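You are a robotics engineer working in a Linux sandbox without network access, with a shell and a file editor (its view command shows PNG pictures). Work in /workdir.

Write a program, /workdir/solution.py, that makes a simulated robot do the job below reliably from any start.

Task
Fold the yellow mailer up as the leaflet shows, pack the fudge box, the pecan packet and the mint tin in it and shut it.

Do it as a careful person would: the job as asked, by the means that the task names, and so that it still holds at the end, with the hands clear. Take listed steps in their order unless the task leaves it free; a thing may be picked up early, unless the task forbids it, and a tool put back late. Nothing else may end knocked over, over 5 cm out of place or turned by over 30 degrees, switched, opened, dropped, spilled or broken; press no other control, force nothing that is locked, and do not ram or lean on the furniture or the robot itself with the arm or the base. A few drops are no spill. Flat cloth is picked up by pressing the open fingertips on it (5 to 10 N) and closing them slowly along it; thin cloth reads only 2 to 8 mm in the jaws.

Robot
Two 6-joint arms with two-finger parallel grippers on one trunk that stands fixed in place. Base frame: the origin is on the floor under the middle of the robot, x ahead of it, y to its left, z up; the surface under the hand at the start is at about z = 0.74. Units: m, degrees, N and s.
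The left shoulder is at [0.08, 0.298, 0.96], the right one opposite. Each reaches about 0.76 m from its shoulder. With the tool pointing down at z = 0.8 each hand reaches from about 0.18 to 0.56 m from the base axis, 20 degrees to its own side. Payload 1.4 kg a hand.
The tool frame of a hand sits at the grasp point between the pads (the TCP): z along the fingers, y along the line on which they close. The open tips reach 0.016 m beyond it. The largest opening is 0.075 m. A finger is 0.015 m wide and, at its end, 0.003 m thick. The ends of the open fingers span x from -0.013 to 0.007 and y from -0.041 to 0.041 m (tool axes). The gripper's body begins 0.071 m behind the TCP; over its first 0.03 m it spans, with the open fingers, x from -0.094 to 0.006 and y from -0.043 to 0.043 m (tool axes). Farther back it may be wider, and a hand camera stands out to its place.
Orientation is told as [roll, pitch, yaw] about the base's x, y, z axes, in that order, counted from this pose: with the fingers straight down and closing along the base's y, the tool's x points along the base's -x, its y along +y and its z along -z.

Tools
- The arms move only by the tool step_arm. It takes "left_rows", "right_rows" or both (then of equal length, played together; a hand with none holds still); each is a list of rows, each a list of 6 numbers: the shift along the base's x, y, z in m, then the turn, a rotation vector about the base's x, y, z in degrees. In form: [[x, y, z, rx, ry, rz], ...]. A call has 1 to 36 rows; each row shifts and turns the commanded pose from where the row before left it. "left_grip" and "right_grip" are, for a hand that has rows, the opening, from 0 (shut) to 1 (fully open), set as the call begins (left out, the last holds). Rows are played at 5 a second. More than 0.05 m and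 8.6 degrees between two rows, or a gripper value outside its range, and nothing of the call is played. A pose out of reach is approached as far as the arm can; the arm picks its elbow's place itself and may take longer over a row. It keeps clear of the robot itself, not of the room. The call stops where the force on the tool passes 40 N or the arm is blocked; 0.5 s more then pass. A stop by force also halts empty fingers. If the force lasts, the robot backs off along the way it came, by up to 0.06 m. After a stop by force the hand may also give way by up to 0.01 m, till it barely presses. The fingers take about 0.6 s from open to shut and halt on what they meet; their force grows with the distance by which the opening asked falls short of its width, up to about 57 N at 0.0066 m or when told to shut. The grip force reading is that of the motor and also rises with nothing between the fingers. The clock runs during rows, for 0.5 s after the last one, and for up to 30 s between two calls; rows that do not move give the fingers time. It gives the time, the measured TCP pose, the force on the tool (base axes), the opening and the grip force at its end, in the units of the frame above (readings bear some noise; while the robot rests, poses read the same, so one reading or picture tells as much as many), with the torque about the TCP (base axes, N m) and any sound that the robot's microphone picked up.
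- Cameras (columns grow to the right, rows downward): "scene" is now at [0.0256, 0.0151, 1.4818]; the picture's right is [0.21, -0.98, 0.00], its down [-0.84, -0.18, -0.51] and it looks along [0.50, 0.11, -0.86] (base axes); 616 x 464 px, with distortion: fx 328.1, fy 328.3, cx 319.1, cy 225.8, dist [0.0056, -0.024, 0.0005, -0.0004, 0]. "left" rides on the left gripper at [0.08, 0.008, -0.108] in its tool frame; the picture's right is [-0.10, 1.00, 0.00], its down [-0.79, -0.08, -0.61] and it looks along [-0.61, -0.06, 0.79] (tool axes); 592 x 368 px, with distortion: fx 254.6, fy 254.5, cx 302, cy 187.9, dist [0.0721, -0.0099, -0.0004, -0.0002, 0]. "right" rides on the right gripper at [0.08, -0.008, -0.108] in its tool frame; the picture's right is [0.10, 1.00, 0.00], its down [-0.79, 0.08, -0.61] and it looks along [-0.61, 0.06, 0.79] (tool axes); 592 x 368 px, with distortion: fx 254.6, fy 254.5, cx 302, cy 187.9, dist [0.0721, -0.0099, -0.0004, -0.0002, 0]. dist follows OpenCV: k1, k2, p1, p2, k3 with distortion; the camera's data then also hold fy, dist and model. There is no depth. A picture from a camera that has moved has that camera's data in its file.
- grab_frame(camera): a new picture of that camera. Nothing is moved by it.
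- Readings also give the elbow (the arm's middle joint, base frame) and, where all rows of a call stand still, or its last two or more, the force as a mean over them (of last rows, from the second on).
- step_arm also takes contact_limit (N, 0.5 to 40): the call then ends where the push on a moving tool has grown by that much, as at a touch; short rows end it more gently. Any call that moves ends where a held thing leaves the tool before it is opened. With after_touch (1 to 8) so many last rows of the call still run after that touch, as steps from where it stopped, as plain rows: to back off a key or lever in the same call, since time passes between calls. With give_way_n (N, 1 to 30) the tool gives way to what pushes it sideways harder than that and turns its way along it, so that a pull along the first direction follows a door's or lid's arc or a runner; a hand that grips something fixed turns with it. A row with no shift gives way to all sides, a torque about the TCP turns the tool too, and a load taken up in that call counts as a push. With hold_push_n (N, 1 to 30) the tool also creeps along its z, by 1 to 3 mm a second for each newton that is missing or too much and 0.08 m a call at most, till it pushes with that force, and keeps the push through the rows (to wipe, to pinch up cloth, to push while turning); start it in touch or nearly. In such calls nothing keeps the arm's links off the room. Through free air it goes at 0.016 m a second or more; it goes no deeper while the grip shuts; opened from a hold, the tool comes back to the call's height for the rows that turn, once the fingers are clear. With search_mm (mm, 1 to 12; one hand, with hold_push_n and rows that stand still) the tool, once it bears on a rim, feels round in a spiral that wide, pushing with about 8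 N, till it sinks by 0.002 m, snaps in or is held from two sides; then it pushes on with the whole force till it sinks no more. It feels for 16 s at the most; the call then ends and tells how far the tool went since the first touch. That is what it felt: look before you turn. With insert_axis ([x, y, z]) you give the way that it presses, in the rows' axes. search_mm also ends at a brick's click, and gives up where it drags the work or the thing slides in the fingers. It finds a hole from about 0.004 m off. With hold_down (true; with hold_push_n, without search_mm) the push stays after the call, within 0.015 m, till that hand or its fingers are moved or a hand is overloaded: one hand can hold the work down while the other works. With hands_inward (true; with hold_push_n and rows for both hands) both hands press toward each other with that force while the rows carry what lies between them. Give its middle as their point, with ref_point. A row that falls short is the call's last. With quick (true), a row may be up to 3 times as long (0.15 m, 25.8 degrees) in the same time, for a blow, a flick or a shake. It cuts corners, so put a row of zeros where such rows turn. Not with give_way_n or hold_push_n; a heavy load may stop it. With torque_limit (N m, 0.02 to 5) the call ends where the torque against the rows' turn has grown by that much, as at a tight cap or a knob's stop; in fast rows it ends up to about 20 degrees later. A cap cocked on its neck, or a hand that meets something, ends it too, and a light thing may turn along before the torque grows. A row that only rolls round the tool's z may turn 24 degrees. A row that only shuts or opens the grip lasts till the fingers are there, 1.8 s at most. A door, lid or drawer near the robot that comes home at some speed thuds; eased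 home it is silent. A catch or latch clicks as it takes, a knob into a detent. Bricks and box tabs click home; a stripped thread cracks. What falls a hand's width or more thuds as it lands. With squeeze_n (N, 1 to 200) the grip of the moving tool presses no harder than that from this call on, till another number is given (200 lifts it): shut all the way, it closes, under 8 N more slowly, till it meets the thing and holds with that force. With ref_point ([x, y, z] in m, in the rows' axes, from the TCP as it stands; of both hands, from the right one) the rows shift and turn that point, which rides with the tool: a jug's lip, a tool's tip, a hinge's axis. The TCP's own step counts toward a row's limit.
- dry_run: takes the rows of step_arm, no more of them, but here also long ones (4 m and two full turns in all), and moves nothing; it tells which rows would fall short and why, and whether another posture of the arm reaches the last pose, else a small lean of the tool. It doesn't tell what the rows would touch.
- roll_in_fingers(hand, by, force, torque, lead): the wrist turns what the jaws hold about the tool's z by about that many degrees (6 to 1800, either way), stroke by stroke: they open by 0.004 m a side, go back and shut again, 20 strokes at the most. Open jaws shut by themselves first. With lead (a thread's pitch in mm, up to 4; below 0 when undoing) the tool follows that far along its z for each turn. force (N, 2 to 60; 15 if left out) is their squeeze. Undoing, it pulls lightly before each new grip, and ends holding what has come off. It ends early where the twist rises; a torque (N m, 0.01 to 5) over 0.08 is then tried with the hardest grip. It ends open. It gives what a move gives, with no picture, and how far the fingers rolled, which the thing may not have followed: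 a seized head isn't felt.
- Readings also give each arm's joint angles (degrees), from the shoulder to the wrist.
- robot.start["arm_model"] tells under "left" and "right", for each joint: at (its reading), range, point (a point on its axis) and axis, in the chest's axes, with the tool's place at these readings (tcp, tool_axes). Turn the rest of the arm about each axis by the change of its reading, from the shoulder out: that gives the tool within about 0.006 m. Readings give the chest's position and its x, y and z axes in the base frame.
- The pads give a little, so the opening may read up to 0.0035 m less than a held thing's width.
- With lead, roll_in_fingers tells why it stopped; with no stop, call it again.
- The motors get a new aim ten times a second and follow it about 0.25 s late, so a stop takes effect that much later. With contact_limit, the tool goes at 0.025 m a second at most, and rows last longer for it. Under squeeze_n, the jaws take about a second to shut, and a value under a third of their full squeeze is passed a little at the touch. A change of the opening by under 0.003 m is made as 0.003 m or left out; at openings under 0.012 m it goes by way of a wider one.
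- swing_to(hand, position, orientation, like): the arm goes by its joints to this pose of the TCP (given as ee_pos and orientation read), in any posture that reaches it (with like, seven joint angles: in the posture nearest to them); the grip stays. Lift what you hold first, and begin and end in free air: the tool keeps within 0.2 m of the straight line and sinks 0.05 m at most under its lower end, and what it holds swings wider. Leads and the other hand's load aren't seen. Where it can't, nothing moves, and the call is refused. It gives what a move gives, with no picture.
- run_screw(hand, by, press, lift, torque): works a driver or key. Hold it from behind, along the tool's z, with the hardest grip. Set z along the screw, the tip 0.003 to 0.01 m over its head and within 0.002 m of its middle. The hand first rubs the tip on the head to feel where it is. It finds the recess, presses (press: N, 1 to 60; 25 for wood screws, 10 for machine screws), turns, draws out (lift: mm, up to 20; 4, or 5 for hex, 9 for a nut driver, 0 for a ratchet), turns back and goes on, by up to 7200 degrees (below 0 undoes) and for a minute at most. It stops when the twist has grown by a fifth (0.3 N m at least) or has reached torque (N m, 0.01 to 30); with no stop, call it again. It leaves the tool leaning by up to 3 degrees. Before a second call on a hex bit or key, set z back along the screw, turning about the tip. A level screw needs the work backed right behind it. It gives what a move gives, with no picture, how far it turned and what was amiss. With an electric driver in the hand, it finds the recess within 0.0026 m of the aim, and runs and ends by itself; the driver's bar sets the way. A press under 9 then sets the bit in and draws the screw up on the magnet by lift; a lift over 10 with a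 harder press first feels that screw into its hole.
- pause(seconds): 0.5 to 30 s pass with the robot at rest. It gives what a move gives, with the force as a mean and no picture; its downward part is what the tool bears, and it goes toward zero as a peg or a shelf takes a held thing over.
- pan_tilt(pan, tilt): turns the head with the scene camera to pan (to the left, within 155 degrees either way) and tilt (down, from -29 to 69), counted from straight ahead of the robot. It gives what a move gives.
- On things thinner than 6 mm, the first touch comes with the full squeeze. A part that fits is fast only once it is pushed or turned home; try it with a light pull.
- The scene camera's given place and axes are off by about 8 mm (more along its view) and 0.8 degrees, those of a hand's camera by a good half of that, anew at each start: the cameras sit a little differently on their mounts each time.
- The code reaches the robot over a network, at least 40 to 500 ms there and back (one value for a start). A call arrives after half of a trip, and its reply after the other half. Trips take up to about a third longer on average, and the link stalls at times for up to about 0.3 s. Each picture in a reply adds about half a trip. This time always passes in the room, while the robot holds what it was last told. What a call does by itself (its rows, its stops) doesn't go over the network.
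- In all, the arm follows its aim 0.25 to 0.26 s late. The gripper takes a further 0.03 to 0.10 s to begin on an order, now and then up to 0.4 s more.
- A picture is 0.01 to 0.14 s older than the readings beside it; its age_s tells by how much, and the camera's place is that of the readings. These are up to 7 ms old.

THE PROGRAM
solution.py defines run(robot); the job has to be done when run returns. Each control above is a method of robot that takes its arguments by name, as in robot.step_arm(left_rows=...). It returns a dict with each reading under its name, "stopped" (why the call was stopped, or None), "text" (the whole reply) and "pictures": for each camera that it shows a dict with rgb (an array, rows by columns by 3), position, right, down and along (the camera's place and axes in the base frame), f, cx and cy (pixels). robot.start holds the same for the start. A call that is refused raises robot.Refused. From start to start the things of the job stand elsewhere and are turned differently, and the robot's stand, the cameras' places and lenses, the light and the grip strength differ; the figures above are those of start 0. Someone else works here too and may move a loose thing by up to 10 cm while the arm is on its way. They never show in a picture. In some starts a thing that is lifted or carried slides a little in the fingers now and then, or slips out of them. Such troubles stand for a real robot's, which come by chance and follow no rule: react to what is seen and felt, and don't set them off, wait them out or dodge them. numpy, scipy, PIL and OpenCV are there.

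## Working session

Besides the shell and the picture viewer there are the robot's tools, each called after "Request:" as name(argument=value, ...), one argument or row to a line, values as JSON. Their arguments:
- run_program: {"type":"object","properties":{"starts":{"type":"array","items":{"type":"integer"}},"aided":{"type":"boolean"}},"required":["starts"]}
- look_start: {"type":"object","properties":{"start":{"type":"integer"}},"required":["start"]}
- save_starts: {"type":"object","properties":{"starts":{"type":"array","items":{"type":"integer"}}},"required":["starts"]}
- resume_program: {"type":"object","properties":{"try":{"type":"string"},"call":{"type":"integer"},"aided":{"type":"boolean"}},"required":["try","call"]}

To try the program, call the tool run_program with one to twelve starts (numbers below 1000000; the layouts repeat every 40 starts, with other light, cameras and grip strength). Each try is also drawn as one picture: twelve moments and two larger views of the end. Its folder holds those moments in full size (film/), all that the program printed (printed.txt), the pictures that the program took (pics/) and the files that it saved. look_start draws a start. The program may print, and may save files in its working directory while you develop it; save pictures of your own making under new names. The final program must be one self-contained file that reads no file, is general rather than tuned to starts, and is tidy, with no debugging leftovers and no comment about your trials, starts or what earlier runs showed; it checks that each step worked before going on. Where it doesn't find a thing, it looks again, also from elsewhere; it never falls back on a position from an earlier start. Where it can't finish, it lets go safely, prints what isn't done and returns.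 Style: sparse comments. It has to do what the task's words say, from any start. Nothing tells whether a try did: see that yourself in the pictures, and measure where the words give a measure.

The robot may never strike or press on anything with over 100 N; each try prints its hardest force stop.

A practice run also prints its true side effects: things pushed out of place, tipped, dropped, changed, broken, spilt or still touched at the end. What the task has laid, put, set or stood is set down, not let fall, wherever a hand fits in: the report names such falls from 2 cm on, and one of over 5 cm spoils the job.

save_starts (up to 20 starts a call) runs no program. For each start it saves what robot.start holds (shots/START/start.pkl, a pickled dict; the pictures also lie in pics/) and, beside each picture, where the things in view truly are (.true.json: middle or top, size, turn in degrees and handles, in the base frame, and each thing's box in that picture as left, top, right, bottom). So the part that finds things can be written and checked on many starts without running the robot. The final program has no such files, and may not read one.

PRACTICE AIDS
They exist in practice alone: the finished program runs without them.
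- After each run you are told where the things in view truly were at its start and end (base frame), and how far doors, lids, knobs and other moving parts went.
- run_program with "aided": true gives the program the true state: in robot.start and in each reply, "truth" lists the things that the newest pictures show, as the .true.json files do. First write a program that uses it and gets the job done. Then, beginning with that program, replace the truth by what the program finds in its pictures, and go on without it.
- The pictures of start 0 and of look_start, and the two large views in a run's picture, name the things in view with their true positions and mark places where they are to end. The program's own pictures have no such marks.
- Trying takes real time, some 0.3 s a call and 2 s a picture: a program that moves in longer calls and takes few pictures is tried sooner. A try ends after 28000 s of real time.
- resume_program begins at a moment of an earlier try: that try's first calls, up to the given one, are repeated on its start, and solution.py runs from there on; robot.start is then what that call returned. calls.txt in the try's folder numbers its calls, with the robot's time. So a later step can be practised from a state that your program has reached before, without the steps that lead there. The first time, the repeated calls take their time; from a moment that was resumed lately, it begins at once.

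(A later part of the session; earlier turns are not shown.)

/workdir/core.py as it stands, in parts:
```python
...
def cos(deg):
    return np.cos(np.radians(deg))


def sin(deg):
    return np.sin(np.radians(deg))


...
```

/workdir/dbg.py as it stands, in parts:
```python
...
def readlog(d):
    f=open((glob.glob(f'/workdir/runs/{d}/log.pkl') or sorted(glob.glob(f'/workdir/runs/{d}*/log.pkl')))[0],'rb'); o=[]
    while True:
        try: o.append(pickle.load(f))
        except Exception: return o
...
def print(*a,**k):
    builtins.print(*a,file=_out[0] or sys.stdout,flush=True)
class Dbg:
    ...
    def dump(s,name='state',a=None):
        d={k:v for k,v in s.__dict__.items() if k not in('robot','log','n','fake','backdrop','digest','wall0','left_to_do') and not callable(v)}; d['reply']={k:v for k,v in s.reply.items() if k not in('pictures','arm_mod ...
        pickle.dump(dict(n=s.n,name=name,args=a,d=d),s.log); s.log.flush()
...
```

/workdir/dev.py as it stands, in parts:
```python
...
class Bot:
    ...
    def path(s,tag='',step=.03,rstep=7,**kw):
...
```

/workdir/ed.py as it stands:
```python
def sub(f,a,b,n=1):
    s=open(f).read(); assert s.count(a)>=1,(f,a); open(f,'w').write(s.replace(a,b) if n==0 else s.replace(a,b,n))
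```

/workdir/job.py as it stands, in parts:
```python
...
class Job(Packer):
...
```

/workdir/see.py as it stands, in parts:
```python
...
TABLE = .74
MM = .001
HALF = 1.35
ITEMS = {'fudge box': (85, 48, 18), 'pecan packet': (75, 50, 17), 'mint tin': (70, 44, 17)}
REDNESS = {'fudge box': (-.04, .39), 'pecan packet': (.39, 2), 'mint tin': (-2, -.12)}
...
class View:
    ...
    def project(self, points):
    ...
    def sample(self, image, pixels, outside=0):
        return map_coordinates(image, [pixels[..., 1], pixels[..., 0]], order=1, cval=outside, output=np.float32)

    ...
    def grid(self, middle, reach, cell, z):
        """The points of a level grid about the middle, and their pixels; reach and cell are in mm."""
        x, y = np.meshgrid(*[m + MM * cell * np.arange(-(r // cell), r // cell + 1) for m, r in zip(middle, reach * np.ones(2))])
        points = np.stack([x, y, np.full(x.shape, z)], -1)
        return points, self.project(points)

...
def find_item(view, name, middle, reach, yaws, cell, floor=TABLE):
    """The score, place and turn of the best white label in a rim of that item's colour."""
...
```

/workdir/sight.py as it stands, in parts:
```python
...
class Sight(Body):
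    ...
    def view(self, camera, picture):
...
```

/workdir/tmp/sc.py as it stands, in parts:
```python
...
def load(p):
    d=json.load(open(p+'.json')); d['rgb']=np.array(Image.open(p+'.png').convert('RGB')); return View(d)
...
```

Request:
run_program(
  starts=[3002,3001,3031,2015],
  aided=true,
)

```text
start 3002: the program ran to its end; ended at 1180 s after 607 calls; force stops 0; side effects: none; picture: runs/128_start3002/film.png
truly, at the start (base frame, m): yellow mailer middle [0.411, 0.076, 0.741], turned -160.0 degrees; fudge box middle [0.262, 0.341, 0.749], turned 42.0 degrees; yellow mailer inside top [0.412, 0.072, 0.743], turned -160.0 degrees; pecan packet middle [0.434, 0.341, 0.748], turned 17.0 degrees; mint tin middle [0.365, -0.325, 0.748], turned 91.0 degrees; yellow mailer right back ear middle [0.332, -0.042, 0.741], turned to 0.0 degrees (shut 90.0, open 0.0); yellow mailer right wall top middle [0.258, 0.022, 0.741], turned to 0.0 degrees (shut 90.0, open 0.0); yellow mailer right inner wall middle [0.225, 0.01, 0.741], turned to 0.0 degrees (shut 90.0, open 0.0); yellow mailer right lid wing middle [0.368, -0.121, 0.741], turned to 0.0 degrees (shut 90.0, open 0.0); yellow mailer right outer wall middle [0.292, 0.034, 0.741], turned to -0.0 degrees (shut 90.0, open 0.0); yellow mailer front wall middle [0.382, 0.157, 0.741], turned to 0.0 degrees (shut 90.0, open 0.0); yellow mailer right front ear middle [0.275, 0.118, 0.741], turned to -0.0 degrees (shut 90.0, open 0.0); yellow mailer back wall middle [0.44, -0.006, 0.741], turned to -0.0 degrees (shut 90.0, open 0.0); yellow mailer lid middle [0.468, -0.086, 0.741], turned to -0.0 degrees (shut 90.0, open 0.0); yellow mailer left front ear middle [0.489, 0.194,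 0.741], turned to -0.0 degrees (shut 90.0, open 0.0); yellow mailer tuck flap middle [0.495, -0.162, 0.741], turned to -0.0 degrees (shut 90.0, open 0.0)
truly, at the end (base frame, m): yellow mailer middle [0.46, 0.001, 0.741], turned -87.0 degrees; pecan packet middle [0.461, -0.001, 0.769], turned 3.0 degrees; yellow mailer right wall top middle [0.465, -0.089, 0.806], turned to 92.6 degrees (shut 90.0, open 0.0)
truly, parts that move: yellow mailer right back ear turns from 90 (shut) to 0 (open) degrees: 0 at the start, -12.1 to 146.9 on the way, 89.5 at the end; yellow mailer right wall top turns from 90 (shut) to 0 (open) degrees: 0 at the start, -2.2 to 99.1 on the way, 92.6 at the end; yellow mailer right inner wall turns from 90 (shut) to 0 (open) degrees: 0 at the start, -0.1 to 110.2 on the way, 86.7 at the end; yellow mailer right lid wing turns from 90 (shut) to 0 (open) degrees: 0 at the start, 0 to 95.3 on the way, 89.1 at the end; yellow mailer right outer wall turns from 90 (shut) to 0 (open) degrees: -0 at the start, -0.5 to 90.4 on the way, 89.6 at the end; yellow mailer front wall turns from 90 (shut) to 0 (open) degrees: 0 at the start, 0 to 140.7 on the way, 89.3 at the end; yellow mailer right front ear turns from 90 (shut) to 0 (open) degrees: -0 at the start, -7.6 to 151.2 on the way, 89.5 at the end; yellow mailer back wall turns from 90 (shut) to 0 (open) degrees: -0 at the start, -0.1 to 140.1 on the way, 91 at the end
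DIGEST
[117] 229s TROUBLE raise_wall the edge of the front was not caught lead>take>span | M[0.424, 0.079, 0.742] y-163 t0 
[607] 1180s END 12:22:14 12:40:11 | M[0.46, 0.001, 0.741] y-87 t0 rt=92.6

start 3001: the program ran to its end; ended at 1088 s after 629 calls; force stops 0; side effects: none; picture: runs/128_start3001/film.png
truly, at the start (base frame, m): yellow mailer middle [0.518, -0.126, 0.741], turned 66.0 degrees; fudge box middle [0.485, 0.358, 0.749], turned -81.0 degrees; yellow mailer inside top [0.514, -0.124, 0.743], turned 66.0 degrees; pecan packet middle [0.347, 0.251, 0.748], turned -152.0 degrees; mint tin middle [0.363, -0.247, 0.748], turned -28.0 degrees; yellow mailer left lid wing middle [0.319, -0.154, 0.741], turned to 0.0 degrees (shut 90.0, open 0.0); yellow mailer left back ear middle [0.395, -0.196, 0.741], turned to 0.0 degrees (shut 90.0, open 0.0); yellow mailer lid middle [0.361, -0.057, 0.741], turned to -0.0 degrees (shut 90.0, open 0.0); yellow mailer back wall middle [0.439, -0.091, 0.741], turned to -0.0 degrees (shut 90.0, open 0.0); yellow mailer right lid wing middle [0.403, 0.04, 0.741], turned to 0.0 degrees (shut 90.0, open 0.0); yellow mailer left outer wall middle [0.468, -0.241, 0.741], turned to -0.0 degrees (shut 90.0, open 0.0); yellow mailer tuck flap middle [0.287, -0.025, 0.741], turned to -0.0 degrees (shut 90.0, open 0.0); yellow mailer left wall top middle [0.453, -0.274, 0.741], turned to 0.0 degrees (shut 90.0, open 0.0); yellow mailer left inner wall middle [0.439, -0.306, 0.741], turned to 0.0 degrees (shut 90.0, open 0.0); yellow mailer right back ear middle [0.486, 0.013, 0.741], turned to 0.0 degrees (shut 90.0, open 0.0); yellow mailer left front ear middle [0.551, -0.264, 0.741], turned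 to -0.0 degrees (shut 90.0, open 0.0)
truly, at the end (base frame, m): yellow mailer middle [0.463, -0.004, 0.741], turned -90.0 degrees; fudge box middle [0.468, -0.009, 0.752], turned -1.0 degrees; pecan packet middle [0.473, -0.01, 0.769], turned 178.0 degrees; mint tin middle [0.467, -0.001, 0.786], turned 0.0 degrees
truly, parts that move: yellow mailer left lid wing turns from 90 (shut) to 0 (open) degrees: 0 at the start, -19.3 to 2.4 on the way, -6.2 at the end; yellow mailer left back ear turns from 90 (shut) to 0 (open) degrees: 0 at the start, -4.9 to 146.3 on the way, 89.5 at the end; yellow mailer lid turns from 90 (shut) to 0 (open) degrees: -0 at the start, -1.8 to 0.5 on the way, -1.5 at the end; yellow mailer back wall turns from 90 (shut) to 0 (open) degrees: -0 at the start, -0.2 to 139.8 on the way, 89.2 at the end; yellow mailer right lid wing turns from 90 (shut) to 0 (open) degrees: 0 at the start, 0 to 0.5 on the way, 0.4 at the end; yellow mailer left outer wall turns from 90 (shut) to 0 (open) degrees: -0 at the start, -0.1 to 90.5 on the way, 89.6 at the end; yellow mailer tuck flap turns from 90 (shut) to 0 (open) degrees: -0 at the start, -0 to -0 on the way, -0 at the end; yellow mailer left wall top turns from 90 (shut) to 0 (open) degrees: 0 at the start, -2.1 to 99.2 on the way, 91.8 at the end
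DIGEST
[489] 885s TROUBLE pack the mint tin is not in sight make_ready>spot | M[0.463, -0.004, 0.741] y-90 t0 
[517] 926s TROUBLE pack the mint tin is not in sight make_ready>spot | M[0.463, -0.004, 0.741] y-90 t0 
[545] 966s TROUBLE pack the mint tin is not in sight make_ready>spot | M[0.463, -0.004, 0.741] y-90 t0 
[573] 1007s TROUBLE pack the mint tin is not in sight make_ready>spot | M[0.463, -0.004, 0.741] y-90 t0 
[601] 1047s TROUBLE pack the mint tin is not in sight make_ready>spot | M[0.463, -0.004, 0.741] y-90 t0 
[629] 1088s TROUBLE pack the mint tin is not in sight make_ready>spot | M[0.463, -0.004, 0.741] y-90 t0 
[629] FAILED Trouble('the mint tin is not in sight')
[629] 1088s END 12:22:17 12:38:44 | M[0.463, -0.004, 0.741] y-90 t0

start 3031: the program ran to its end; ended at 981 s after 549 calls; force stops 1, the hardest at 40 N; side effects: none; picture: runs/128_start3031/film.png
truly, at the start (base frame, m): yellow mailer middle [0.411, -0.088, 0.741], turned -34.0 degrees; fudge box middle [0.389, 0.365, 0.749], turned -44.0 degrees; yellow mailer inside top [0.413, -0.085, 0.743], turned -34.0 degrees; pecan packet middle [0.529, 0.25, 0.748], turned 66.0 degrees; mint tin middle [0.291, -0.432, 0.748], turned 22.0 degrees; yellow mailer front wall middle [0.363, -0.16, 0.741], turned to 0.0 degrees (shut 90.0, open 0.0); yellow mailer right front ear middle [0.458, -0.222, 0.741], turned to -0.0 degrees (shut 90.0, open 0.0); yellow mailer left front ear middle [0.269, -0.096, 0.741], turned to -0.0 degrees (shut 90.0, open 0.0); yellow mailer right outer wall middle [0.515, -0.159, 0.741], turned to -0.0 degrees (shut 90.0, open 0.0); yellow mailer left outer wall middle [0.306, -0.018, 0.741], turned to -0.0 degrees (shut 90.0, open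 0.0); yellow mailer left inner wall middle [0.247, 0.021, 0.741], turned to 0.0 degrees (shut 90.0, open 0.0); yellow mailer right wall top middle [0.545, -0.178, 0.741], turned to 0.0 degrees (shut 90.0, open 0.0); yellow mailer left wall top middle [0.276, 0.002, 0.741], turned to -0.0 degrees (shut 90.0, open 0.0); yellow mailer back wall middle [0.459, -0.016, 0.741], turned to -0.0 degrees (shut 90.0, open 0.0); yellow mailer left back ear middle [0.363, 0.046, 0.741], turned to 0.0 degrees (shut 90.0, open 0.0); yellow mailer right inner wall middle [0.574, -0.198, 0.741], turned to 0.0 degrees (shut 90.0, open 0.0)
truly, at the end (base frame, m): yellow mailer middle [0.451, -0.01, 0.741], turned -86.0 degrees; pecan packet middle [0.454, -0.015, 0.769], turned 4.0 degrees; yellow mailer right wall top middle [0.457, -0.1, 0.806], turned to 92.8 degrees (shut 90.0, open 0.0)
truly, parts that move: yellow mailer front wall turns from 90 (shut) to 0 (open) degrees: 0 at the start, -0.1 to 140.3 on the way, 89.3 at the end; yellow mailer right front ear turns from 90 (shut) to 0 (open) degrees: -0 at the start, -15.7 to 145.7 on the way, 89.5 at the end; yellow mailer left front ear turns from 90 (shut) to 0 (open) degrees: -0 at the start, -5.3 to 149.4 on the way, 89.5 at the end; yellow mailer right outer wall turns from 90 (shut) to 0 (open) degrees: -0 at the start, -1 to 90.4 on the way, 89.6 at the end; yellow mailer left outer wall turns from 90 (shut) to 0 (open) degrees: -0 at the start, -2.2 to 90.4 on the way, 89.6 at the end; yellow mailer left inner wall turns from 90 (shut) to 0 (open) degrees: 0 at the start, -0.1 to 108.7 on the way, 86.8 at the end; yellow mailer right wall top turns from 90 (shut) to 0 (open) degrees: 0 at the start, -1.9 to 99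 on the way, 92.8 at the end; yellow mailer left wall top turns from 90 (shut) to 0 (open) degrees: -0 at the start, -3.2 to 98.7 on the way, 92.6 at the end
DIGEST
[76] 139s TROUBLE raise_wall stopped in row 5 (left hand): the force on the tool passed its limit at 40 N (the readings are from after the stop); the commanded pose is no
[400] 730s TROUBLE pack the pecan packet is not where it was lay_in>pick | M[0.462, -0.003, 0.741] y-90 t0 F=89 B=89 lfe=90 lbe=90 lo=89.6 lt=92.8 li=86.6 lw=-5 
[549] 980s END 12:22:18 12:37:55 | M[0.451, -0.01, 0.741] y-86 t0 rt=92.8

start 2015: the program ran to its end; ended at 1019 s after 551 calls; force stops 0; side effects: none; picture: runs/128_start2015/film.png
truly, at the start (base frame, m): yellow mailer middle [0.391, 0.081, 0.741], turned -109.0 degrees; fudge box middle [0.444, 0.404, 0.749], turned -116.0 degrees; yellow mailer inside top [0.395, 0.08, 0.743], turned -109.0 degrees; pecan packet middle [0.596, 0.313, 0.748], turned 91.0 degrees; mint tin middle [0.407, -0.189, 0.748], turned 35.0 degrees; yellow mailer right front ear middle [0.274, 0.001, 0.741], turned to -0.0 degrees (shut 90.0, open 0.0); yellow mailer left front ear middle [0.347, 0.216, 0.741], turned to -0.0 degrees (shut 90.0, open 0.0); yellow mailer right outer wall middle [0.351, -0.038, 0.741], turned to -0.0 degrees (shut 90.0, open 0.0); yellow mailer right wall top middle [0.339, -0.072, 0.741], turned to 0.0 degrees (shut 90.0, open 0.0); yellow mailer right inner wall middle [0.328, -0.106, 0.741], turned to 0.0 degrees (shut 90.0, open 0.0); yellow mailer left outer wall middle [0.431, 0.201, 0.741], turned to -0.0 degrees (shut 90.0, open 0.0); yellow mailer front wall middle [0.309, 0.109, 0.741], turned to 0.0 degrees (shut 90.0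, open 0.0); yellow mailer left wall top middle [0.443, 0.235, 0.741], turned to 0.0 degrees (shut 90.0, open 0.0); yellow mailer left inner wall middle [0.454, 0.268, 0.741], turned to 0.0 degrees (shut 90.0, open 0.0); yellow mailer right back ear middle [0.435, -0.054, 0.741], turned to 0.0 degrees (shut 90.0, open 0.0); yellow mailer left back ear middle [0.508, 0.162, 0.741], turned to 0.0 degrees (shut 90.0, open 0.0)
truly, at the end (base frame, m): yellow mailer middle [0.437, 0.003, 0.741], turned -87.0 degrees; pecan packet middle [0.437, 0.002, 0.769], turned 3.0 degrees; mint tin middle [0.44, 0.007, 0.786], turned 5.0 degrees
truly, parts that move: yellow mailer right front ear turns from 90 (shut) to 0 (open) degrees: -0 at the start, -5.2 to 145.6 on the way, 89.5 at the end; yellow mailer left front ear turns from 90 (shut) to 0 (open) degrees: -0 at the start, -17.6 to 150.5 on the way, 89.5 at the end; yellow mailer right outer wall turns from 90 (shut) to 0 (open) degrees: -0 at the start, -1.7 to 90.4 on the way, 89.6 at the end; yellow mailer right wall top turns from 90 (shut) to 0 (open) degrees: 0 at the start, -3.6 to 99.3 on the way, 90.8 at the end; yellow mailer right inner wall turns from 90 (shut) to 0 (open) degrees: 0 at the start, 0 to 111.4 on the way, 88.6 at the end; yellow mailer left outer wall turns from 90 (shut) to 0 (open) degrees: -0 at the start, -0.2 to 90.4 on the way, 89.6 at the end; yellow mailer front wall turns from 90 (shut) to 0 (open) degrees: 0 at the start, -0.2 to 140.2 on the way, 89.3 at the end; yellow mailer left wall top turns from 90 (shut) to 0 (open) degrees: 0 at the start, -2.6 to 99 on the way, 91.8 at the end
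DIGEST
[551] 1019s END 12:22:14 12:38:21 | M[0.437, 0.003, 0.741] y-87 t0
```

```bash
cd /workdir && awk '/STEP pack mint/{f=1} f' runs/128_start3001/dbg.txt | cut -c1-200 | head -60; sed -n '/^def find_item/,/^def /p' see.py; grep -n "ITEMS\b" see.py | head; grep -B12 -A3 TROUBLE runs/128_start3031/dbg.txt | cut -c1-220 | head -24
```

```text
[411] 768s STEP pack mint tin 37.7
[412] item mint tin -0.00 [ 0.426 -0.065] 0 err[ 72. 376.] -20 tilt 0
[413] item mint tin 1.63 [ 0.352 -0.438] 20 err[-2.  3.] 0 tilt 0
[417] item mint tin 2.10 [ 0.353 -0.437] 200 err[-1.  4.] 0 tilt 0
[418] follow [2 3 2] r[438 -111 41] e[2 3 2] F[1 1 0] w75.0/0  | M[0.463, -0.004, 0.741] y-90 t0 F=89 ro=89.6 rt=93.0 ri=86.4 
[419] follow [-1  0  0] r[440 -102 35] e[0 2 1] F[0 -2 0] w75.0/0  | M[0.463, -0.004, 0.741] y-90 t0 F=89 ro=89.6 rt=93.0 ri=86.4 
[420] follow [ 0 -1  0] r[437 -97 28] e[1 0 1] F[-1 0 2] w75.0/0  | M[0.463, -0.004, 0.741] y-90 t0 F=89 ro=89.6 rt=93.0 ri=86.4 
[421] follow [-1  0  0] r[434 -87 10] e[-1 1 0] F[0 -1 1] w75.0/0  | M[0.463, -0.004, 0.741] y-90 t0 F=89 ro=89.6 rt=93.0 ri=86.4 
[422] grip r[434 -85 10] e[-1 -1 0] F[0 -1 1] w43.8/10  | M[0.463, -0.004, 0.741] y-90 t0 F=89 ro=89.6 rt=93.0 ri=86.4 
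[424] see q0.90 err(-0.4,0.5,-1.4) moved 0/0  | M[0.463, -0.004, 0.741] y-90 t0 F=89 ro=89.6 rt=93.0 ri=86.4 
[427] over r[3 10 86] e[-3 2 2] F[2 -2 -1] w43.8/10  | M[0.463, -0.004, 0.741] y-90 t0 F=89 B=89 lo=89.6 lt=91.8 li=87.5 ro=89.6 rt=93.0 ri=86.4 L=-2 lw=-6 
[428] set r[0 15 47] e[0 1 -2] F[-1 -1 8] w43.8/10  | M[0.463, -0.004, 0.741] y-90 t0 F=89 B=89 lo=89.6 lt=91.8 li=87.5 ro=89.6 rt=93.0 ri=86.4 L=-2 lw=-6 
[432] see q0.90 err(-0.5,0.4,-1.4) moved 0/-0  | M[0.463, -0.004, 0.741] y-90 t0 
[433] item mint tin -0.00 [ 0.426 -0.065] 0 err[-30. -63.] 0 tilt 0
[433] 803s TROUBLE pack the mint tin is not in the box 
[435] see q0.90 err(-0.5,0.5,-1.4) moved 0/0  | M[0.463, -0.004, 0.741] y-90 t0 
[435] 805s STEP pack mint tin 37.7
[436] item mint tin -0.00 [ 0.426 -0.065] 0 err[-30. -63.] 0 tilt 0
[437] item mint tin 1.58 [ 0.48  -0.004] -2 err[24. -1.] -2 tilt 0
[441] item mint tin 0.75 [ 0.482 -0.021] 110 err[ 26. -18.] -70 tilt 0
[445] item mint tin 0.12 [0.488 0.056] 116 err[32. 59.] -64 tilt 0
[449] item mint tin 1.38 [ 0.474 -0.021] -2 err[ 18. -18.] -2 tilt 0
[453] item mint tin 1.29 [0.481 0.022] -4 err[25. 25.] -4 tilt 0
[457] item mint tin -0.00 [ 0.125 -0.624] -10 err[-331. -621.] -10 tilt 0
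[461] item mint tin 0.11 [ 0.72  -0.136] 164 err[ 264. -133.] -16 tilt 0
[461] 845s TROUBLE pack the mint tin is not in sight make_ready>spot
[463] see q0.90 err(-0.4,0.5,-1.4) moved 0/0  | M[0.463, -0.004, 0.741] y-90 t0 
[463] 846s STEP pack mint tin 37.7
[464] item mint tin -0.00 [ 0.426 -0.065] 0 err[-30. -63.] 0 tilt 0
[465] item mint tin 1.58 [ 0.48  -0.004] -2 err[24. -1.] -2 tilt 0
[469] item mint tin 0.75 [ 0.481 -0.02 ] 110 err[ 25. -17.] -70 tilt 0
[473] item mint tin 0.13 [0.493 0.058] 116 err[37. 61.] -64 tilt 0
[477] item mint tin 1.31 [ 0.475 -0.02 ] -2 err[ 19. -17.] -2 tilt 0
[481] item mint tin 1.23 [0.483 0.02 ] 2 err[27. 23.] 2 tilt 0
[485] item mint tin -0.00 [ 0.125 -0.624] -10 err[-331. -621.] -10 tilt 0
[489] item mint tin 0.08 [ 0.659 -0.238] 108 err[ 203. -235.] -72 tilt 0
[489] 885s TROUBLE pack the mint tin is not in sight make_ready>spot
[491] see q0.90 err(-0.4,0.5,-1.4) moved 0/-0  | M[0.463, -0.004, 0.741] y-90 t0 
[491] 887s STEP pack mint tin 37.7
[492] item mint tin -0.00 [ 0.426 -0.065] 0 err[-30. -63.] 0 tilt 0
[493] item mint tin 1.58 [ 0.48  -0.004] -2 err[24. -1.] -2 tilt 0
[497] item mint tin 0.73 [ 0.482 -0.019] 112 err[ 26. -16.] -68 tilt 0
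[501] item mint tin 0.06 [0.49  0.053] 116 err[34. 56.] -64 tilt 0
[505] item mint tin 1.39 [ 0.475 -0.019] -2 err[ 19. -16.] -2 tilt 0
[509] item mint tin 1.23 [0.482 0.022] 4 err[26. 25.] 4 tilt 0
[513] item mint tin -0.00 [ 0.125 -0.624] -10 err[-331. -621.] -10 tilt 0
[517] item mint tin 0.06 [ 0.643 -0.232] 50 err[ 187. -229.] 50 tilt 0
[517] 926s TROUBLE pack the mint tin is not in sight make_ready>spot
[519] see q0.90 err(-0.5,0.5,-1.4) moved 0/-0  | M[0.463, -0.004, 0.741] y-90 t0 
[519] 927s STEP pack mint tin 37.7
[520] item mint tin -0.00 [ 0.426 -0.065] 0 err[-30. -63.] 0 tilt 0
[521] item mint tin 1.58 [ 0.48  -0.004] -2 err[24. -1.] -2 tilt 0
[525] item mint tin 0.84 [ 0.479 -0.02 ] 152 err[ 23. -17.] -28 tilt 0
[529] item mint tin 0.12 [0.494 0.058] 116 err[38. 61.] -64 tilt 0
[533] item mint tin 1.33 [ 0.474 -0.021] -2 err[ 18. -18.] -2 tilt 0
[537] item mint tin 1.23 [0.483 0.02 ] 2 err[27. 23.] 2 tilt 0
[541] item mint tin -0.00 [ 0.125 -0.624] -10 err[-331. -621.] -10 tilt 0
[545] item mint tin 0.10 [ 0.726 -0.136] 148 err[ 270. -133.] -32 tilt 0
[545] 966s TROUBLE pack the mint tin is not in sight make_ready>spot
[547] see q0.90 err(-0.5,0.5,-1.4) moved 0/0  | M[0.463, -0.004, 0.741] y-90 t0 
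def find_item(view, name, middle, reach, yaws, cell, floor=TABLE):
    """The score, place and turn of the best white label in a rim of that item's colour."""
    length, width, height = ITEMS[name]
    points, pixels = view.grid(middle, np.add(reach, 48), cell, floor + MM * height)
    image = np.stack([view.sample(view.rgb[..., k], pixels) for k in (0, 1)], -1) + 5
    pale = np.log(image.min(2) + 7)
    u, v = np.meshgrid(*[cell * np.arange(-(48 // cell), 48 // cell + 1)] * 2)
    best, inner = (-np.inf,), (slice(48 // cell, -(48 // cell)),) * 2
    for yaw in yaws:
        a, b = u * cos(yaw) + v * sin(yaw), v * cos(yaw) - u * sin(yaw)
        sides = []
        for out, along in ((a - .435 * length, b / width), (-a - .435 * length, b / width), (b - .39 * width, a / length), (-b - .39 * width, a / length)):
            kernel = -out * np.exp(-out ** 2 / 14) * (abs(along) < .36)
            sides.append(cv2.filter2D(pale, -1, kernel / np.where(kernel > 0, kernel[kernel > 0].sum(), -kernel[kernel < 0].sum()))[inner])
        rim = cv2.filter2D(image, -1, np.float32(abs(np.maximum(abs(a) - .435 * length, abs(b) - .39 * width) - 4) < 4))[inner]
        redness = np.log(rim[..., 0] / rim[..., 1])
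        score = (np.mean(sides, 0) + np.min(sides, 0)) * (redness > REDNESS[name][0]) * (redness < REDNESS[name][1])
        k = np.unravel_index(score.argmax(), score.shape)
        best = max(best, (score[k], points[inner][k] - MM * height * Z, yaw), key=lambda found: found[0])
    return best
7:ITEMS = {'fudge box': (85, 48, 18), 'pecan packet': (75, 50, 17), 'mint tin': (70, 44, 17)}
314:    length, width, height = ITEMS[name]
[54] see q0.98 err(-0.1,0.0,-0.0) moved 0/0  | M[0.411, -0.088, 0.741] y-34 t0 
[54] 91s STEP raise_wall front
[54] 91s lead [9.   5.15] [   0.39    0.05 -145.  ] left left back ear -18 1
[57] see q0.98 err(-0.2,0.0,0.0) moved 0/0  | M[0.411, -0.088, 0.741] y-34 t0 
[62] caught r[-118 78 3] e[8 4 -2] F[-1 1 8] w45.9/5  | M[0.41, -0.088, 0.742] y-34 t0 lbe=1 
[63] rolled r[-105 78 19] e[6 4 -1] F[-2 -3 11] w43.2/7  | M[0.409, -0.089, 0.742] y-34 t0 lbe=45 
[66] caught r[-117 79 2] e[7 3 -2] F[-1 0 10] w46.5/5  | M[0.409, -0.088, 0.742] y-34 t0 lbe=10 
[67] rolled r[-105 78 19] e[6 4 0] F[-2 -2 12] w43.9/8  | M[0.407, -0.089, 0.742] y-35 t0 lbe=55 
[70] spanned r[-134 82 90] e[0 0 4] F[0 1 0] w64.0/0  | M[0.407, -0.089, 0.742] y-35 t0 lbe=23 
[72] see q0.98 err(0.4,0.9,-0.4) moved 3/-1  | M[0.407, -0.089, 0.742] y-35 t0 
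[74] see q0.97 err(0.3,1.0,-0.5) moved 0/-0  | M[0.407, -0.089, 0.742] y-35 t0 lbe=23 
  <76>  stopped in row 5 (left hand): the force on the tool passed its limit at 40 N (the readings are from after the stop); the commanded pose is now the measured one
[76] 139s TROUBLE raise_wall stopped in row 5 (left hand): the force on the tool passed its limit at 40 N (the readings are from after the stop); the commanded pose is now the measured one lead>take>skim>move>play
[83] see q0.98 err(0.3,0.9,-0.4) moved 0/-0  | M[0.407, -0.089, 0.742] y-35 t0 
[83] 149s STEP raise_wall front
[83] 149s lead [ 9.   -2.93] [   0.39    0.05 -145.  ] left left back ear -18 1
--
[381] follow [0 2 0] l[-372 -84 28] e[-1 4 1] F[0 0 2] w75.0/0  | M[0.462, -0.003, 0.741] y-90 t0 F=89 B=89 lfe=90 lbe=90 lo=89.6 lt=92.8 li=86.6 lw=-5 
[382] follow [ 1 -3 -1] l[-365 -70 11] e[0 0 0] F[1 -2 2] w75.0/0  | M[0.462, -0.003, 0.741] y-90 t0 F=89 B=89 lfe=90 lbe=90 lo=89.6 lt=92.8 li=86.6 lw=-5 
[383] grip l[-365 -69 10] e[1 -1 0] F[1 -2 0] w47.8/12  | M[0.462, -0.003, 0.741] y-90 t0 F=89 B=89 lfe=90 lbe=90 lo=89.6 lt=92.8 li=86.6 lw=-5 
[385] see q0.98 err(0.5,1.6,-0.5) moved 0/0  | M[0.462, -0.003, 0.741] y-90 t0 F=89 B=89 lfe=90 lbe=90 lo=89.6 lt=92.8 li=86.6 lw=-5 
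[388] over l[-1 5 85] e[1 3 2] F[-1 -3 -1] w47.8/13  | M[0.462, -0.003, 0.741] y-90 t0 F=89 B=89 rfe=90 rbe=90 lo=89.6 lt=92.8 li=86.6 ro=89.6 rt=92.9 ri=86.4 
[389] set l[-1 12 12] e[1 4 -2] F[-1 -2 8] w47.8/13  | M[0.462, -0.003, 0.741] y-90 t0 F=89 B=89 lfe=90 rfe=90 lbe=90 rbe=90 lo=89.6 lt=93.8 li=86.6 ro=89.6 rt=92.9 ri=86.4 
[393] see q0.94 err(0.4,1.8,-0.6) moved 0/-0  | M[0.462, -0.003, 0.741] y-90 t0 
```

```bash
cd /workdir && cat > tmp/q.py <<'E'
import sys; sys.path.insert(0,'/workdir')
from dbg import *
from job import *
from PIL import Image
run='128_start3001'
L={e['n']:e for e in readlog(run) if e['name']!='state'}
d=L[433]['d']; j=Job.__new__(Job); j.__dict__.update(d); j.backdrop=pickle.load(open(f'runs/{run}/backdrop.pkl','rb'))
p=pickle.load(open(f'runs/{run}/p433_scene.pkl','rb')); v=j.view('scene',p)
c=v.project(j.t+.04*Z).astype(int); builtins.print(c, REDNESS, v.rgb.dtype, v.rgb.shape)
im=p['rgb'][c[1]-50:c[1]+50,c[0]-70:c[0]+70]
Image.fromarray(np.hstack([im,np.dstack([v.hidden[c[1]-50:c[1]+50,c[0]-70:c[0]+70]*255]*3).astype('uint8')])).resize((1400,500),Image.NEAREST).save('tmp/m.png')
for z in (37.7,0): builtins.print(find_item(v,'mint tin',j.t,(26,60),range(0,180,10),2,TABLE+MM*z))
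E
python3 tmp/q.py; sed -n 1,20p see.py; sed -n '/^class View/,/^class Shape/p' see.py
```

```text
[316 213] {'fudge box': (-0.04, 0.39), 'pecan packet': (0.39, 2), 'mint tin': (-2, -0.12)} uint8 (464, 616, 3)
(np.float32(-0.0), array([ 0.4261, -0.0653,  0.7777]), 0)
(np.float32(1.262403), array([ 0.4781, -0.0033,  0.74  ]), 0)
from core import *
from scipy.ndimage import map_coordinates

TABLE = .74
MM = .001
HALF = 1.35
ITEMS = {'fudge box': (85, 48, 18), 'pecan packet': (75, 50, 17), 'mint tin': (70, 44, 17)}
REDNESS = {'fudge box': (-.04, .39), 'pecan packet': (.39, 2), 'mint tin': (-2, -.12)}
FINGER = (0, .01, .002), (.05, .052, .02), (.075, .105, .035), (.095, .105, .04)


def mirrored(half):
    return half + [(-x, y) for x, y in half[::-1]]


def make_panels():
    """Each panel's parent, a point and the direction of its crease, and its outline, in mm on the flat blank."""
    panels = {
        'base': (None, (0, 0), X, mirrored([(93.4, -54), (93.4, 54)])),
        'front': ('base', (0, -54), -X, mirrored([(4, -108.6), (9, -112.5), (11, -119), (90, -119), (90, -54)])),
class View:
    """A picture with its camera."""

    def __init__(self, picture):
        self.rgb = picture['rgb']
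        self.p = np.array(picture['position'], float)
        self.R = Rotation.from_matrix(np.array([picture[k] for k in ('right', 'down', 'along')]).T).as_matrix()
        self.told = self.p, self.R
        self.K = np.array([[picture['f'], 0, picture['cx']], [0, picture.get('fy', picture['f']), picture['cy']], [0, 0, 1.]])
        self.dist = np.array(picture.get('dist', [0] * 5), float)
        r, g, b = np.moveaxis(self.rgb.astype(np.float32), 2, 0)
        self.yellow = np.minimum(r, 1.4 * g) - b
        self.share = self.yellow / (np.maximum(r, g) + 12)
        self.hidden = np.zeros(r.shape, np.uint8)

    def project(self, points):
        c = (points - self.p) @ self.R
        x, y = np.moveaxis(c[..., :2] / np.maximum(c[..., 2:], .001), -1, 0)
        k1, k2, p1, p2, k3 = self.dist
        r = np.minimum(x * x + y * y, 3)
        gain = 1 + r * (k1 + r * (k2 + r * k3))
        bent = np.stack([x * gain + 2 * p1 * x * y + p2 * (r + 2 * x * x), y * gain + 2 * p2 * x * y + p1 * (r + 2 * y * y)], -1)
        return np.clip(bent * np.diag(self.K)[:2] + self.K[:2, 2], -3000, 3000)

    def on_plane(self, pixels, z):
        flat = cv2.undistortPoints(np.array(pixels, float).reshape(-1, 1, 2), self.K, self.dist).reshape(-1, 2)
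        rays = np.c_[flat, np.ones(len(flat))] @ self.R.T
        return self.p + rays * (z - self.p[2]) / rays[:, 2:]

    def sample(self, image, pixels, outside=0):
        return map_coordinates(image, [pixels[..., 1], pixels[..., 0]], order=1, cval=outside, output=np.float32)

    def evidence(self):
        return np.float32(np.where(self.share > .42, 1, np.where(self.rgb.max(2) > 30, -1, 0)) * (self.hidden == 0))

    def clear(self, pixels):
        return self.sample(self.hidden, pixels, 1) == 0

    def grid(self, middle, reach, cell, z):
        """The points of a level grid about the middle, and their pixels; reach and cell are in mm."""
        x, y = np.meshgrid(*[m + MM * cell * np.arange(-(r // cell), r // cell + 1) for m, r in zip(middle, reach * np.ones(2))])
        points = np.stack([x, y, np.full(x.shape, z)], -1)
        return points, self.project(points)

    def hide_limb(self, a, b, radius):
        for point in np.linspace(a, b, 12):
            cv2.circle(self.hidden, np.int32(self.project(point)), int(radius * self.K[0, 0] / max((point - self.p) @ self.R[:, 2], .1)), 1, -1)

    def hide_hand(self, tip, R, width, margin=8):
        mask = np.zeros_like(self.hidden)
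        parts = [[(x, y, -up) for up in (.078, .11) for x in (-.105, .006) for y in (-.055, .055)]]
        for s in (-1, 1):
            parts.append([point for up, back, thick in FINGER for point in ((.005, s * width / 2, -up), (.005, s * (width / 2 + thick), -up), (-back, s * width / 2, -up))])
        for part in parts:
            cv2.fillConvexPoly(mask, cv2.convexHull(np.int32(self.project(tip + np.array(part) @ R.T))), 1)
        self.hidden |= cv2.dilate(mask, np.ones((2 * margin + 1,) * 2))

    def apex(self, near):
        """Where a fingertip ends in front of the card, close to that pixel."""
        u, v = np.meshgrid(near[0] + np.arange(-30, 30, .25), near[1] + np.arange(-26, 26, .25))
        yellow = self.sample(self.yellow, np.stack([u, v], -1))
        card = self.sample(self.share, np.stack([u, v], -1)) > .45
        if card.mean() < .5:
            return None
        level = cv2.blur(yellow * card, (41, 41)) / (cv2.blur(np.float32(card), (41, 41)) + 1e-6)
        labels = cv2.connectedComponents(np.uint8(yellow <= np.maximum(.55 * level, 15)))[1]
        finger = labels == np.bincount(labels[-1][labels[-1] > 0], minlength=2)[1:].argmax() + 1
        if not finger.any():
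            return None
        top = v[finger].min()
        end, stem = finger & (v < top + 1.5), finger & (abs(v - top - 6) < .5)
        if top < v.min() + 2 or not stem.any() or np.ptp(u[stem]) > 14 or abs(u[stem].mean() - u[end].mean()) > 4:
            return None
        return np.array([u[end].mean(), top])


def flat_shape(yaw, cell=4, size=300):
    image = np.zeros((2 * size // cell + 1,) * 2, np.float32)
    for panel in PANELS.values():
        cv2.fillPoly(image, [np.int32((panel[3] @ turn(Z, yaw).T + size)[:, :2] / cell * 16)], 1, shift=4)
    return image


def find_blank(view, middle, reach, yaws, cell=4):
    """The place and turn at which the flat blank covers the yellow best, and the share of it that is seen yellow."""
    points, pixels = view.grid(middle, reach + 300, cell, TABLE + .0027)
    evidence = np.float32(np.where(view.sample(view.share, pixels) > .42, 1, -.4) * view.clear(pixels))
    best = -np.inf,
    for yaw in yaws:
        shape = flat_shape(yaw, cell)
        _, score, _, (i, j) = cv2.minMaxLoc(cv2.matchTemplate(evidence, shape, cv2.TM_CCORR))
        best = max(best, (score / shape.sum(), *points[j + 300 // cell, i + 300 // cell, :2], yaw))
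    return np.array([best[1], best[2], TABLE]), best[3], best[0]


def flat_outline():
    shape, marks = flat_shape(0, 1), np.concatenate(list(BORDERS.values()), 1)
    outside = [shape[tuple(np.int32(np.round(marks[0] + d * marks[2] + 300))[:, 1::-1].T)] == 0 for d in (2, 4, 6)]
    return marks[:, np.all(outside, 0)]


OUTLINE = flat_outline()


def outward(view, points, along, out):
    """The pixels of points on an edge, the outward directions there, and the pixels per mm."""
    pixels = view.project(points)
    step = view.project(points + MM * along) - pixels
    scale = np.linalg.norm(step, axis=1, keepdims=True) + 1e-9
    across = step[:, ::-1] * [1, -1] / scale
    return pixels, across * np.sign(((view.project(points + MM * out) - pixels) * across).sum(1, keepdims=True)), scale


def match_edge(view, pixels, across, reach):
    """For pixels of the card's outline: the nearby edge of the yellow, and which were found."""
    steps = np.arange(-reach - 3, reach + 3.1, .5)
    line = pixels[:, None] + across[:, None] * steps[:, None]
    yellow, share = view.sample(view.yellow, line), view.sample(view.share, line)
    rows = np.arange(len(pixels))[:, None]
    window = (yellow[:, 4:-8] - yellow[:, 8:-4]).argmax(1)[:, None] + np.arange(1, 12)
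    slope = yellow[rows, window]
    offset = steps[window[:, 0]] + .5 * np.clip((slope - slope[:, -1:]) / (slope[:, :1] - slope[:, -1:] + .001), 0, 1).sum(1) - .25
    found = (share[rows, window][:, 0] > .45) & (share[rows, window][:, -1] < .3) & view.clear(line[rows, window]).all(1) & view.clear(pixels)
    return pixels + across * offset[:, None], found


def place_camera(view, t, R, spread=(.02, .05)):
    """Moves the camera to where it sees the flat blank as pictured; tells what share of the outline in view fits."""
    points, along, out = OUTLINE @ R.T
    points = t + MM * (points + 2 * HALF * Z)
    p, axes, x = view.p, view.R, np.zeros(6)

    def residuals(x):
        view.p, view.R = p + spread[0] * x[:3], rotation(spread[1] * x[3:]) @ axes
        return np.r_[((view.project(points) - edge) * across * np.sqrt(np.minimum(scale, 1))).sum(1)[found] / max(.5, reach / 4), x]
    for reach in (20, 20, 20, 12, 8, 4, 3):
        pixels, across, scale = outward(view, points, along, out)
        edge, found = match_edge(view, pixels, across, reach)
        x = least_squares(residuals, x)
        misfit = residuals(x)[:-6]
    weight = scale[:, 0] * view.clear(pixels + 4 * across) * view.clear(pixels - 4 * across) * ((points - view.p) @ view.R[:, 2] > .02)
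    fitting = weight[found][abs(misfit) < 2]
    return fitting.sum() / weight.sum() if np.count_nonzero(fitting) >= 75 else 0


class Shape:
```

View /workdir/tmp/m.png

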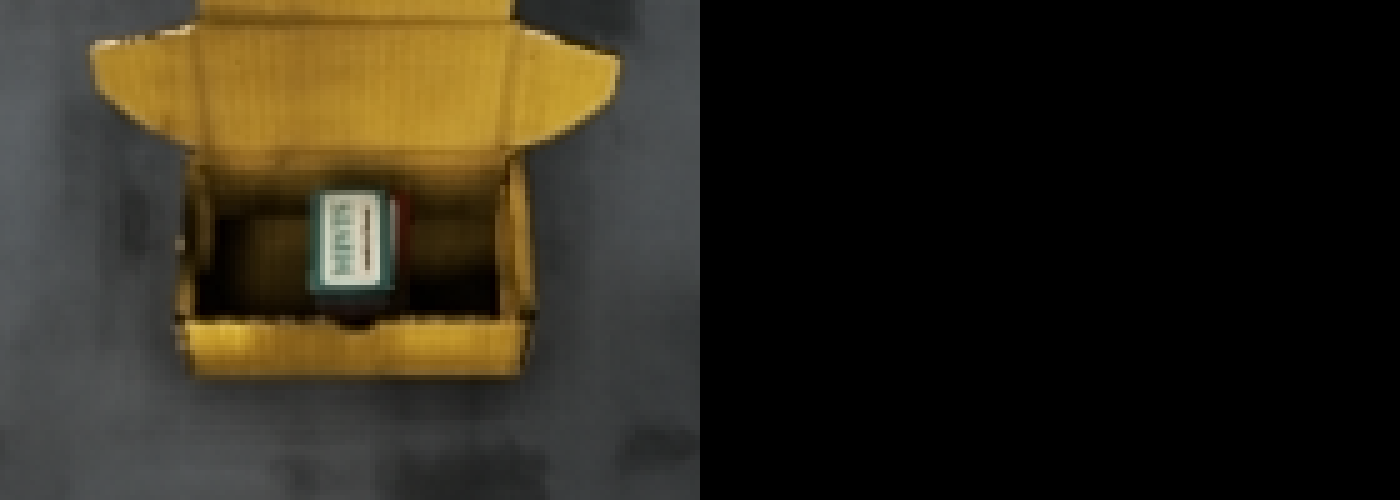

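```bash
cd /workdir && cat > tmp/rimstat.py <<'E'
import sys; sys.path.insert(0,'/workdir')
from dbg import *
from job import *
import see
P=builtins.print
floors=dict(zip(ITEMS,2*HALF+np.cumsum([0]+[s[2] for s in ITEMS.values()])))
REAL=dict(REDNESS)
def rim(view,name,middle,yaw,lo,hi):
    l,w,h=ITEMS[name]; pts,pix=view.grid(middle,48,1,middle[2]+MM*h); u,v=((pts-middle)[...,:2]/MM).transpose(2,0,1)
    a,b=u*cos(yaw)+v*sin(yaw),v*cos(yaw)-u*sin(yaw); d=np.maximum(abs(a)-.435*l,abs(b)-.39*w); m=(d>lo)&(d<hi)
    r,g=[view.sample(view.rgb[...,k],pix)[m]+5 for k in (0,1)]
    return np.log(r.sum()/g.sum()),np.median(np.log(r/g))
rows=[]
for run in sorted(os.path.basename(x) for x in glob.glob('runs/1[012][0-9]_start*') if os.path.exists(x+'/dbg.txt') and os.path.exists(x+'/log.pkl') and os.path.exists(x+'/backdrop.pkl')):
    txt=open(f'runs/{run}/dbg.txt').read()
    if 'STEP pack' not in txt: continue
    L={e['n']:e for e in readlog(run) if e['name']!='state'}
    names=list(ITEMS); nxt=['STEP pack pecan','STEP pack mint','STEP fold_wings']
    for k,name in enumerate(names):
        m=re.search(rf'\[(\d+)\] \d+s {nxt[k]}',txt); n=int(m[1]) if m else None
        if run=='128_start3001' and k==2: n=433
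        if n is None: continue
        while n and not os.path.exists(f'runs/{run}/p{n:03d}_scene.pkl'): n-=1
        if n not in L: continue
        j=Job.__new__(Job); j.__dict__.update(L[n]['d']); j.backdrop=0
        v=j.view('scene',pickle.load(open(f'runs/{run}/p{n:03d}_scene.pkl','rb')))
        for test in names[k:k+2]:
            see.REDNESS.update(REAL); gated=find_item(v,test,j.t,(26,60),range(0,180,10),2,TABLE+MM*floors[test])[0]
            see.REDNESS.update(dict.fromkeys(ITEMS,(-9,9))); s,mid,yaw=find_item(v,test,j.t,(26,60),range(0,180,10),2,TABLE+MM*floors[test])
            rows.append((name,test,run,n,gated,s,*rim(v,test,mid,yaw,0,8),*rim(v,test,mid,yaw,1,4.5)))
pickle.dump(rows,open('tmp/rimstat.pkl','wb'))
for key in sorted({r[:2] for r in rows}):
    A=np.array([r[4:] for r in rows if r[:2]==key]); P(key,len(A),' gated, free, mean8, med8, mean4, med4')
    for q in (0,5,50,95,100): P('  ',q,np.round(np.percentile(A,q,axis=0),2))
E
time python3 tmp/rimstat.py
```

```text
('fudge box', 'fudge box') 56  gated, free, mean8, med8, mean4, med4
   0 [0.41 0.41 0.08 0.13 0.08 0.13]
   5 [0.49 0.49 0.13 0.18 0.13 0.17]
   50 [0.66 0.66 0.24 0.3  0.24 0.29]
   95 [0.97 0.97 0.31 0.34 0.32 0.35]
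   100 [1.5  1.5  0.34 0.38 0.35 0.38]
('fudge box', 'pecan packet') 56  gated, free, mean8, med8, mean4, med4
   0 [0.   0.38 0.12 0.14 0.13 0.15]
   5 [-0.    0.53  0.17  0.2   0.16  0.2 ]
   50 [-0.    0.71  0.25  0.31  0.26  0.31]
   95 [0.   1.02 0.33 0.37 0.34 0.39]
   100 [0.   1.31 0.37 0.41 0.39 0.4 ]
('mint tin', 'mint tin') 52  gated, free, mean8, med8, mean4, med4
   0 [ 0.    1.43 -0.37 -0.42 -0.48 -0.53]
   5 [ 1.48  1.51 -0.32 -0.36 -0.41 -0.47]
   50 [ 1.77  1.79 -0.21 -0.23 -0.3  -0.33]
   95 [ 2.1   2.1  -0.13 -0.16 -0.22 -0.24]
   100 [ 2.27  2.27 -0.09 -0.11 -0.19 -0.2 ]
('pecan packet', 'mint tin') 54  gated, free, mean8, med8, mean4, med4
   0 [0.   0.7  0.37 0.34 0.35 0.33]
   5 [-0.    1.26  0.48  0.55  0.44  0.45]
   50 [-0.    1.77  0.61  0.7   0.6   0.63]
   95 [0.   2.05 0.71 0.82 0.73 0.8 ]
   100 [0.   2.29 0.72 0.85 0.75 0.85]
('pecan packet', 'pecan packet') 54  gated, free, mean8, med8, mean4, med4
   0 [0.85 0.85 0.43 0.56 0.45 0.55]
   5 [1.38 1.38 0.56 0.62 0.58 0.64]
   50 [2.08 2.08 0.68 0.75 0.72 0.74]
   95 [2.33 2.33 0.78 0.85 0.84 0.87]
   100 [2.44 2.44 0.82 0.89 0.86 0.9 ]
real	1m11.791s
user	1m10.057s
sys	0m0.557s
```

```bash
cd /workdir && python3 - <<'E'
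from ed import sub
sub('see.py','FINGER = ',"REDNESS_IN_BOX = {'fudge box': (-.1, .5), 'pecan packet': (.35, 2), 'mint tin': (-2, .1)}\nFINGER = ")
sub('see.py',"    length, width, height = ITEMS[name]\n    points, pixels = view.grid(middle, np.add","    (length, width, height), (low, high) = ITEMS[name], (REDNESS_IN_BOX if floor > TABLE else REDNESS)[name]\n    points, pixels = view.grid(middle, np.add")
sub('see.py',"(redness > REDNESS[name][0]) * (redness < REDNESS[name][1])","(redness > low) * (redness < high)")
E
cat > tmp/loosestat.py <<'E'
import sys; sys.path.insert(0,'/workdir')
from dbg import *
from job import *
import see
P=builtins.print
see.REDNESS.update(dict.fromkeys(ITEMS,(-9,9)))
def rim(view,name,middle,yaw,lo,hi):
    l,w,h=ITEMS[name]; pts,pix=view.grid(middle,48,1,middle[2]+MM*h); u,v=((pts-middle)[...,:2]/MM).transpose(2,0,1)
    a,b=u*cos(yaw)+v*sin(yaw),v*cos(yaw)-u*sin(yaw); d=np.maximum(abs(a)-.435*l,abs(b)-.39*w); m=(d>lo)&(d<hi)
    r,g=[view.sample(view.rgb[...,k],pix)[m]+5 for k in (0,1)]
    return np.log(r.sum()/g.sum()),np.log(r/g).mean()
rows=[]; done=set()
for run in sorted((os.path.basename(x) for x in glob.glob('runs/1[012][0-9]_start*') if os.path.exists(x+'/dbg.txt') and os.path.exists(x+'/log.pkl')),reverse=True):
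    txt=open(f'runs/{run}/dbg.txt').read(); st=run.split('start')[1]
    if 'STEP clear_table' not in txt or st in done: continue
    done.add(st)
    L={e['n']:e for e in readlog(run) if e['name']!='state'}
    for m in re.finditer(r'\[(\d+)\] item (\w+ \w+) (\S+) \[ *(\S+) +(\S+) *\] (\S+) err\[ *(\S+) +(\S+) *\]',txt):
        n,name=int(m[1]),m[2]; mid=np.array([float(m[4]),float(m[5]),TABLE])
        if abs(float(m[7]))+abs(float(m[8]))>14 or n not in L or abs(mid[1])<.12: continue
        f=glob.glob(f'runs/{run}/p{n:03d}_*.pkl')[0]; cam=f.split('_')[-1][:-4]
        j=Job.__new__(Job); j.__dict__.update(L[n]['d']); j.backdrop=0
        v=j.view(cam,pickle.load(open(f,'rb'))); s,mid,yaw=find_item(v,name,mid,6,float(m[6])+np.arange(-12,13,3),1)
        rows.append((name,'scene' if cam=='scene' else 'hand',run,n,float(m[3]),s,*rim(v,name,mid,yaw,0,8),*rim(v,name,mid,yaw,1,4.5)))
pickle.dump(rows,open('tmp/loosestat.pkl','wb'))
for key in sorted({r[:2] for r in rows}):
    A=np.array([r[4:] for r in rows if r[:2]==key]); P(key,len(A),' logged, free, mean8, log8, mean4, log4')
    for q in (0,5,50,95,100): P('  ',q,np.round(np.percentile(A,q,axis=0),2))
P(len(done))
E
time python3 tmp/loosestat.py
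```

```text
Traceback (most recent call last):
  File "/workdir/tmp/loosestat.py", line 21, in <module>
    f=glob.glob(f'runs/{run}/p{n:03d}_*.pkl')[0]; cam=f.split('_')[-1][:-4]
      ~~~~~~~~~~~~~~~~~~~~~~~~~~~~~~~~~~~~~~~^^^
IndexError: list index out of range

real	0m24.524s
user	0m24.070s
sys	0m0.216s
```

```bash
cd /workdir && sed -i "s#        f=glob.glob(f'runs/{run}/p{n:03d}_\*.pkl')\[0\]; cam#        if not glob.glob(f'runs/{run}/p{n:03d}_*.pkl'): continue\n        f=glob.glob(f'runs/{run}/p{n:03d}_*.pkl')[0]; cam#" tmp/loosestat.py && time python3 tmp/loosestat.py
```

```text
('fudge box', 'hand') 71  logged, free, mean8, log8, mean4, log4
   0 [1.4  1.41 0.02 0.02 0.06 0.06]
   5 [1.92 1.93 0.1  0.11 0.19 0.2 ]
   50 [2.36 2.36 0.23 0.24 0.35 0.36]
   95 [2.79 2.8  0.36 0.36 0.51 0.51]
   100 [2.86 2.87 0.38 0.39 0.53 0.54]
('fudge box', 'scene') 115  logged, free, mean8, log8, mean4, log4
   0 [1.51 1.51 0.01 0.04 0.05 0.06]
   5 [1.78 1.78 0.05 0.07 0.08 0.09]
   50 [2.15 2.15 0.18 0.21 0.22 0.24]
   95 [2.5  2.51 0.24 0.27 0.3  0.32]
   100 [2.74 2.74 0.27 0.3  0.31 0.33]
('mint tin', 'hand') 81  logged, free, mean8, log8, mean4, log4
   0 [ 1.31  1.31 -0.62 -0.59 -0.8  -0.79]
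   5 [ 1.71  1.71 -0.58 -0.54 -0.76 -0.75]
   50 [ 2.04  2.04 -0.45 -0.42 -0.58 -0.58]
   95 [ 2.49  2.49 -0.32 -0.32 -0.39 -0.43]
   100 [ 2.68  2.68 -0.31 -0.29 -0.37 -0.36]
('mint tin', 'scene') 113  logged, free, mean8, log8, mean4, log4
   0 [ 1.29  1.28 -0.7  -0.73 -0.8  -0.82]
   5 [ 1.49  1.49 -0.59 -0.65 -0.65 -0.69]
   50 [ 1.88  1.88 -0.41 -0.45 -0.44 -0.46]
   95 [ 2.21  2.21 -0.29 -0.33 -0.32 -0.32]
   100 [ 2.36  2.35 -0.26 -0.25 -0.26 -0.27]
('pecan packet', 'hand') 85  logged, free, mean8, log8, mean4, log4
   0 [1.55 1.55 0.43 0.47 0.52 0.56]
   5 [1.87 1.87 0.6  0.59 0.79 0.82]
   50 [2.3  2.29 0.81 0.76 1.05 1.06]
   95 [2.81 2.82 1.04 0.99 1.37 1.38]
   100 [3.02 3.02 1.08 1.06 1.41 1.43]
('pecan packet', 'scene') 114  logged, free, mean8, log8, mean4, log4
   0 [1.55 1.55 0.43 0.46 0.44 0.46]
   5 [1.63 1.62 0.46 0.49 0.49 0.51]
   50 [2.03 2.02 0.62 0.67 0.68 0.69]
   95 [2.42 2.42 0.74 0.8  0.84 0.86]
   100 [2.55 2.55 0.77 0.83 0.87 0.88]
52
real	0m58.564s
user	0m57.247s
sys	0m0.615s
```

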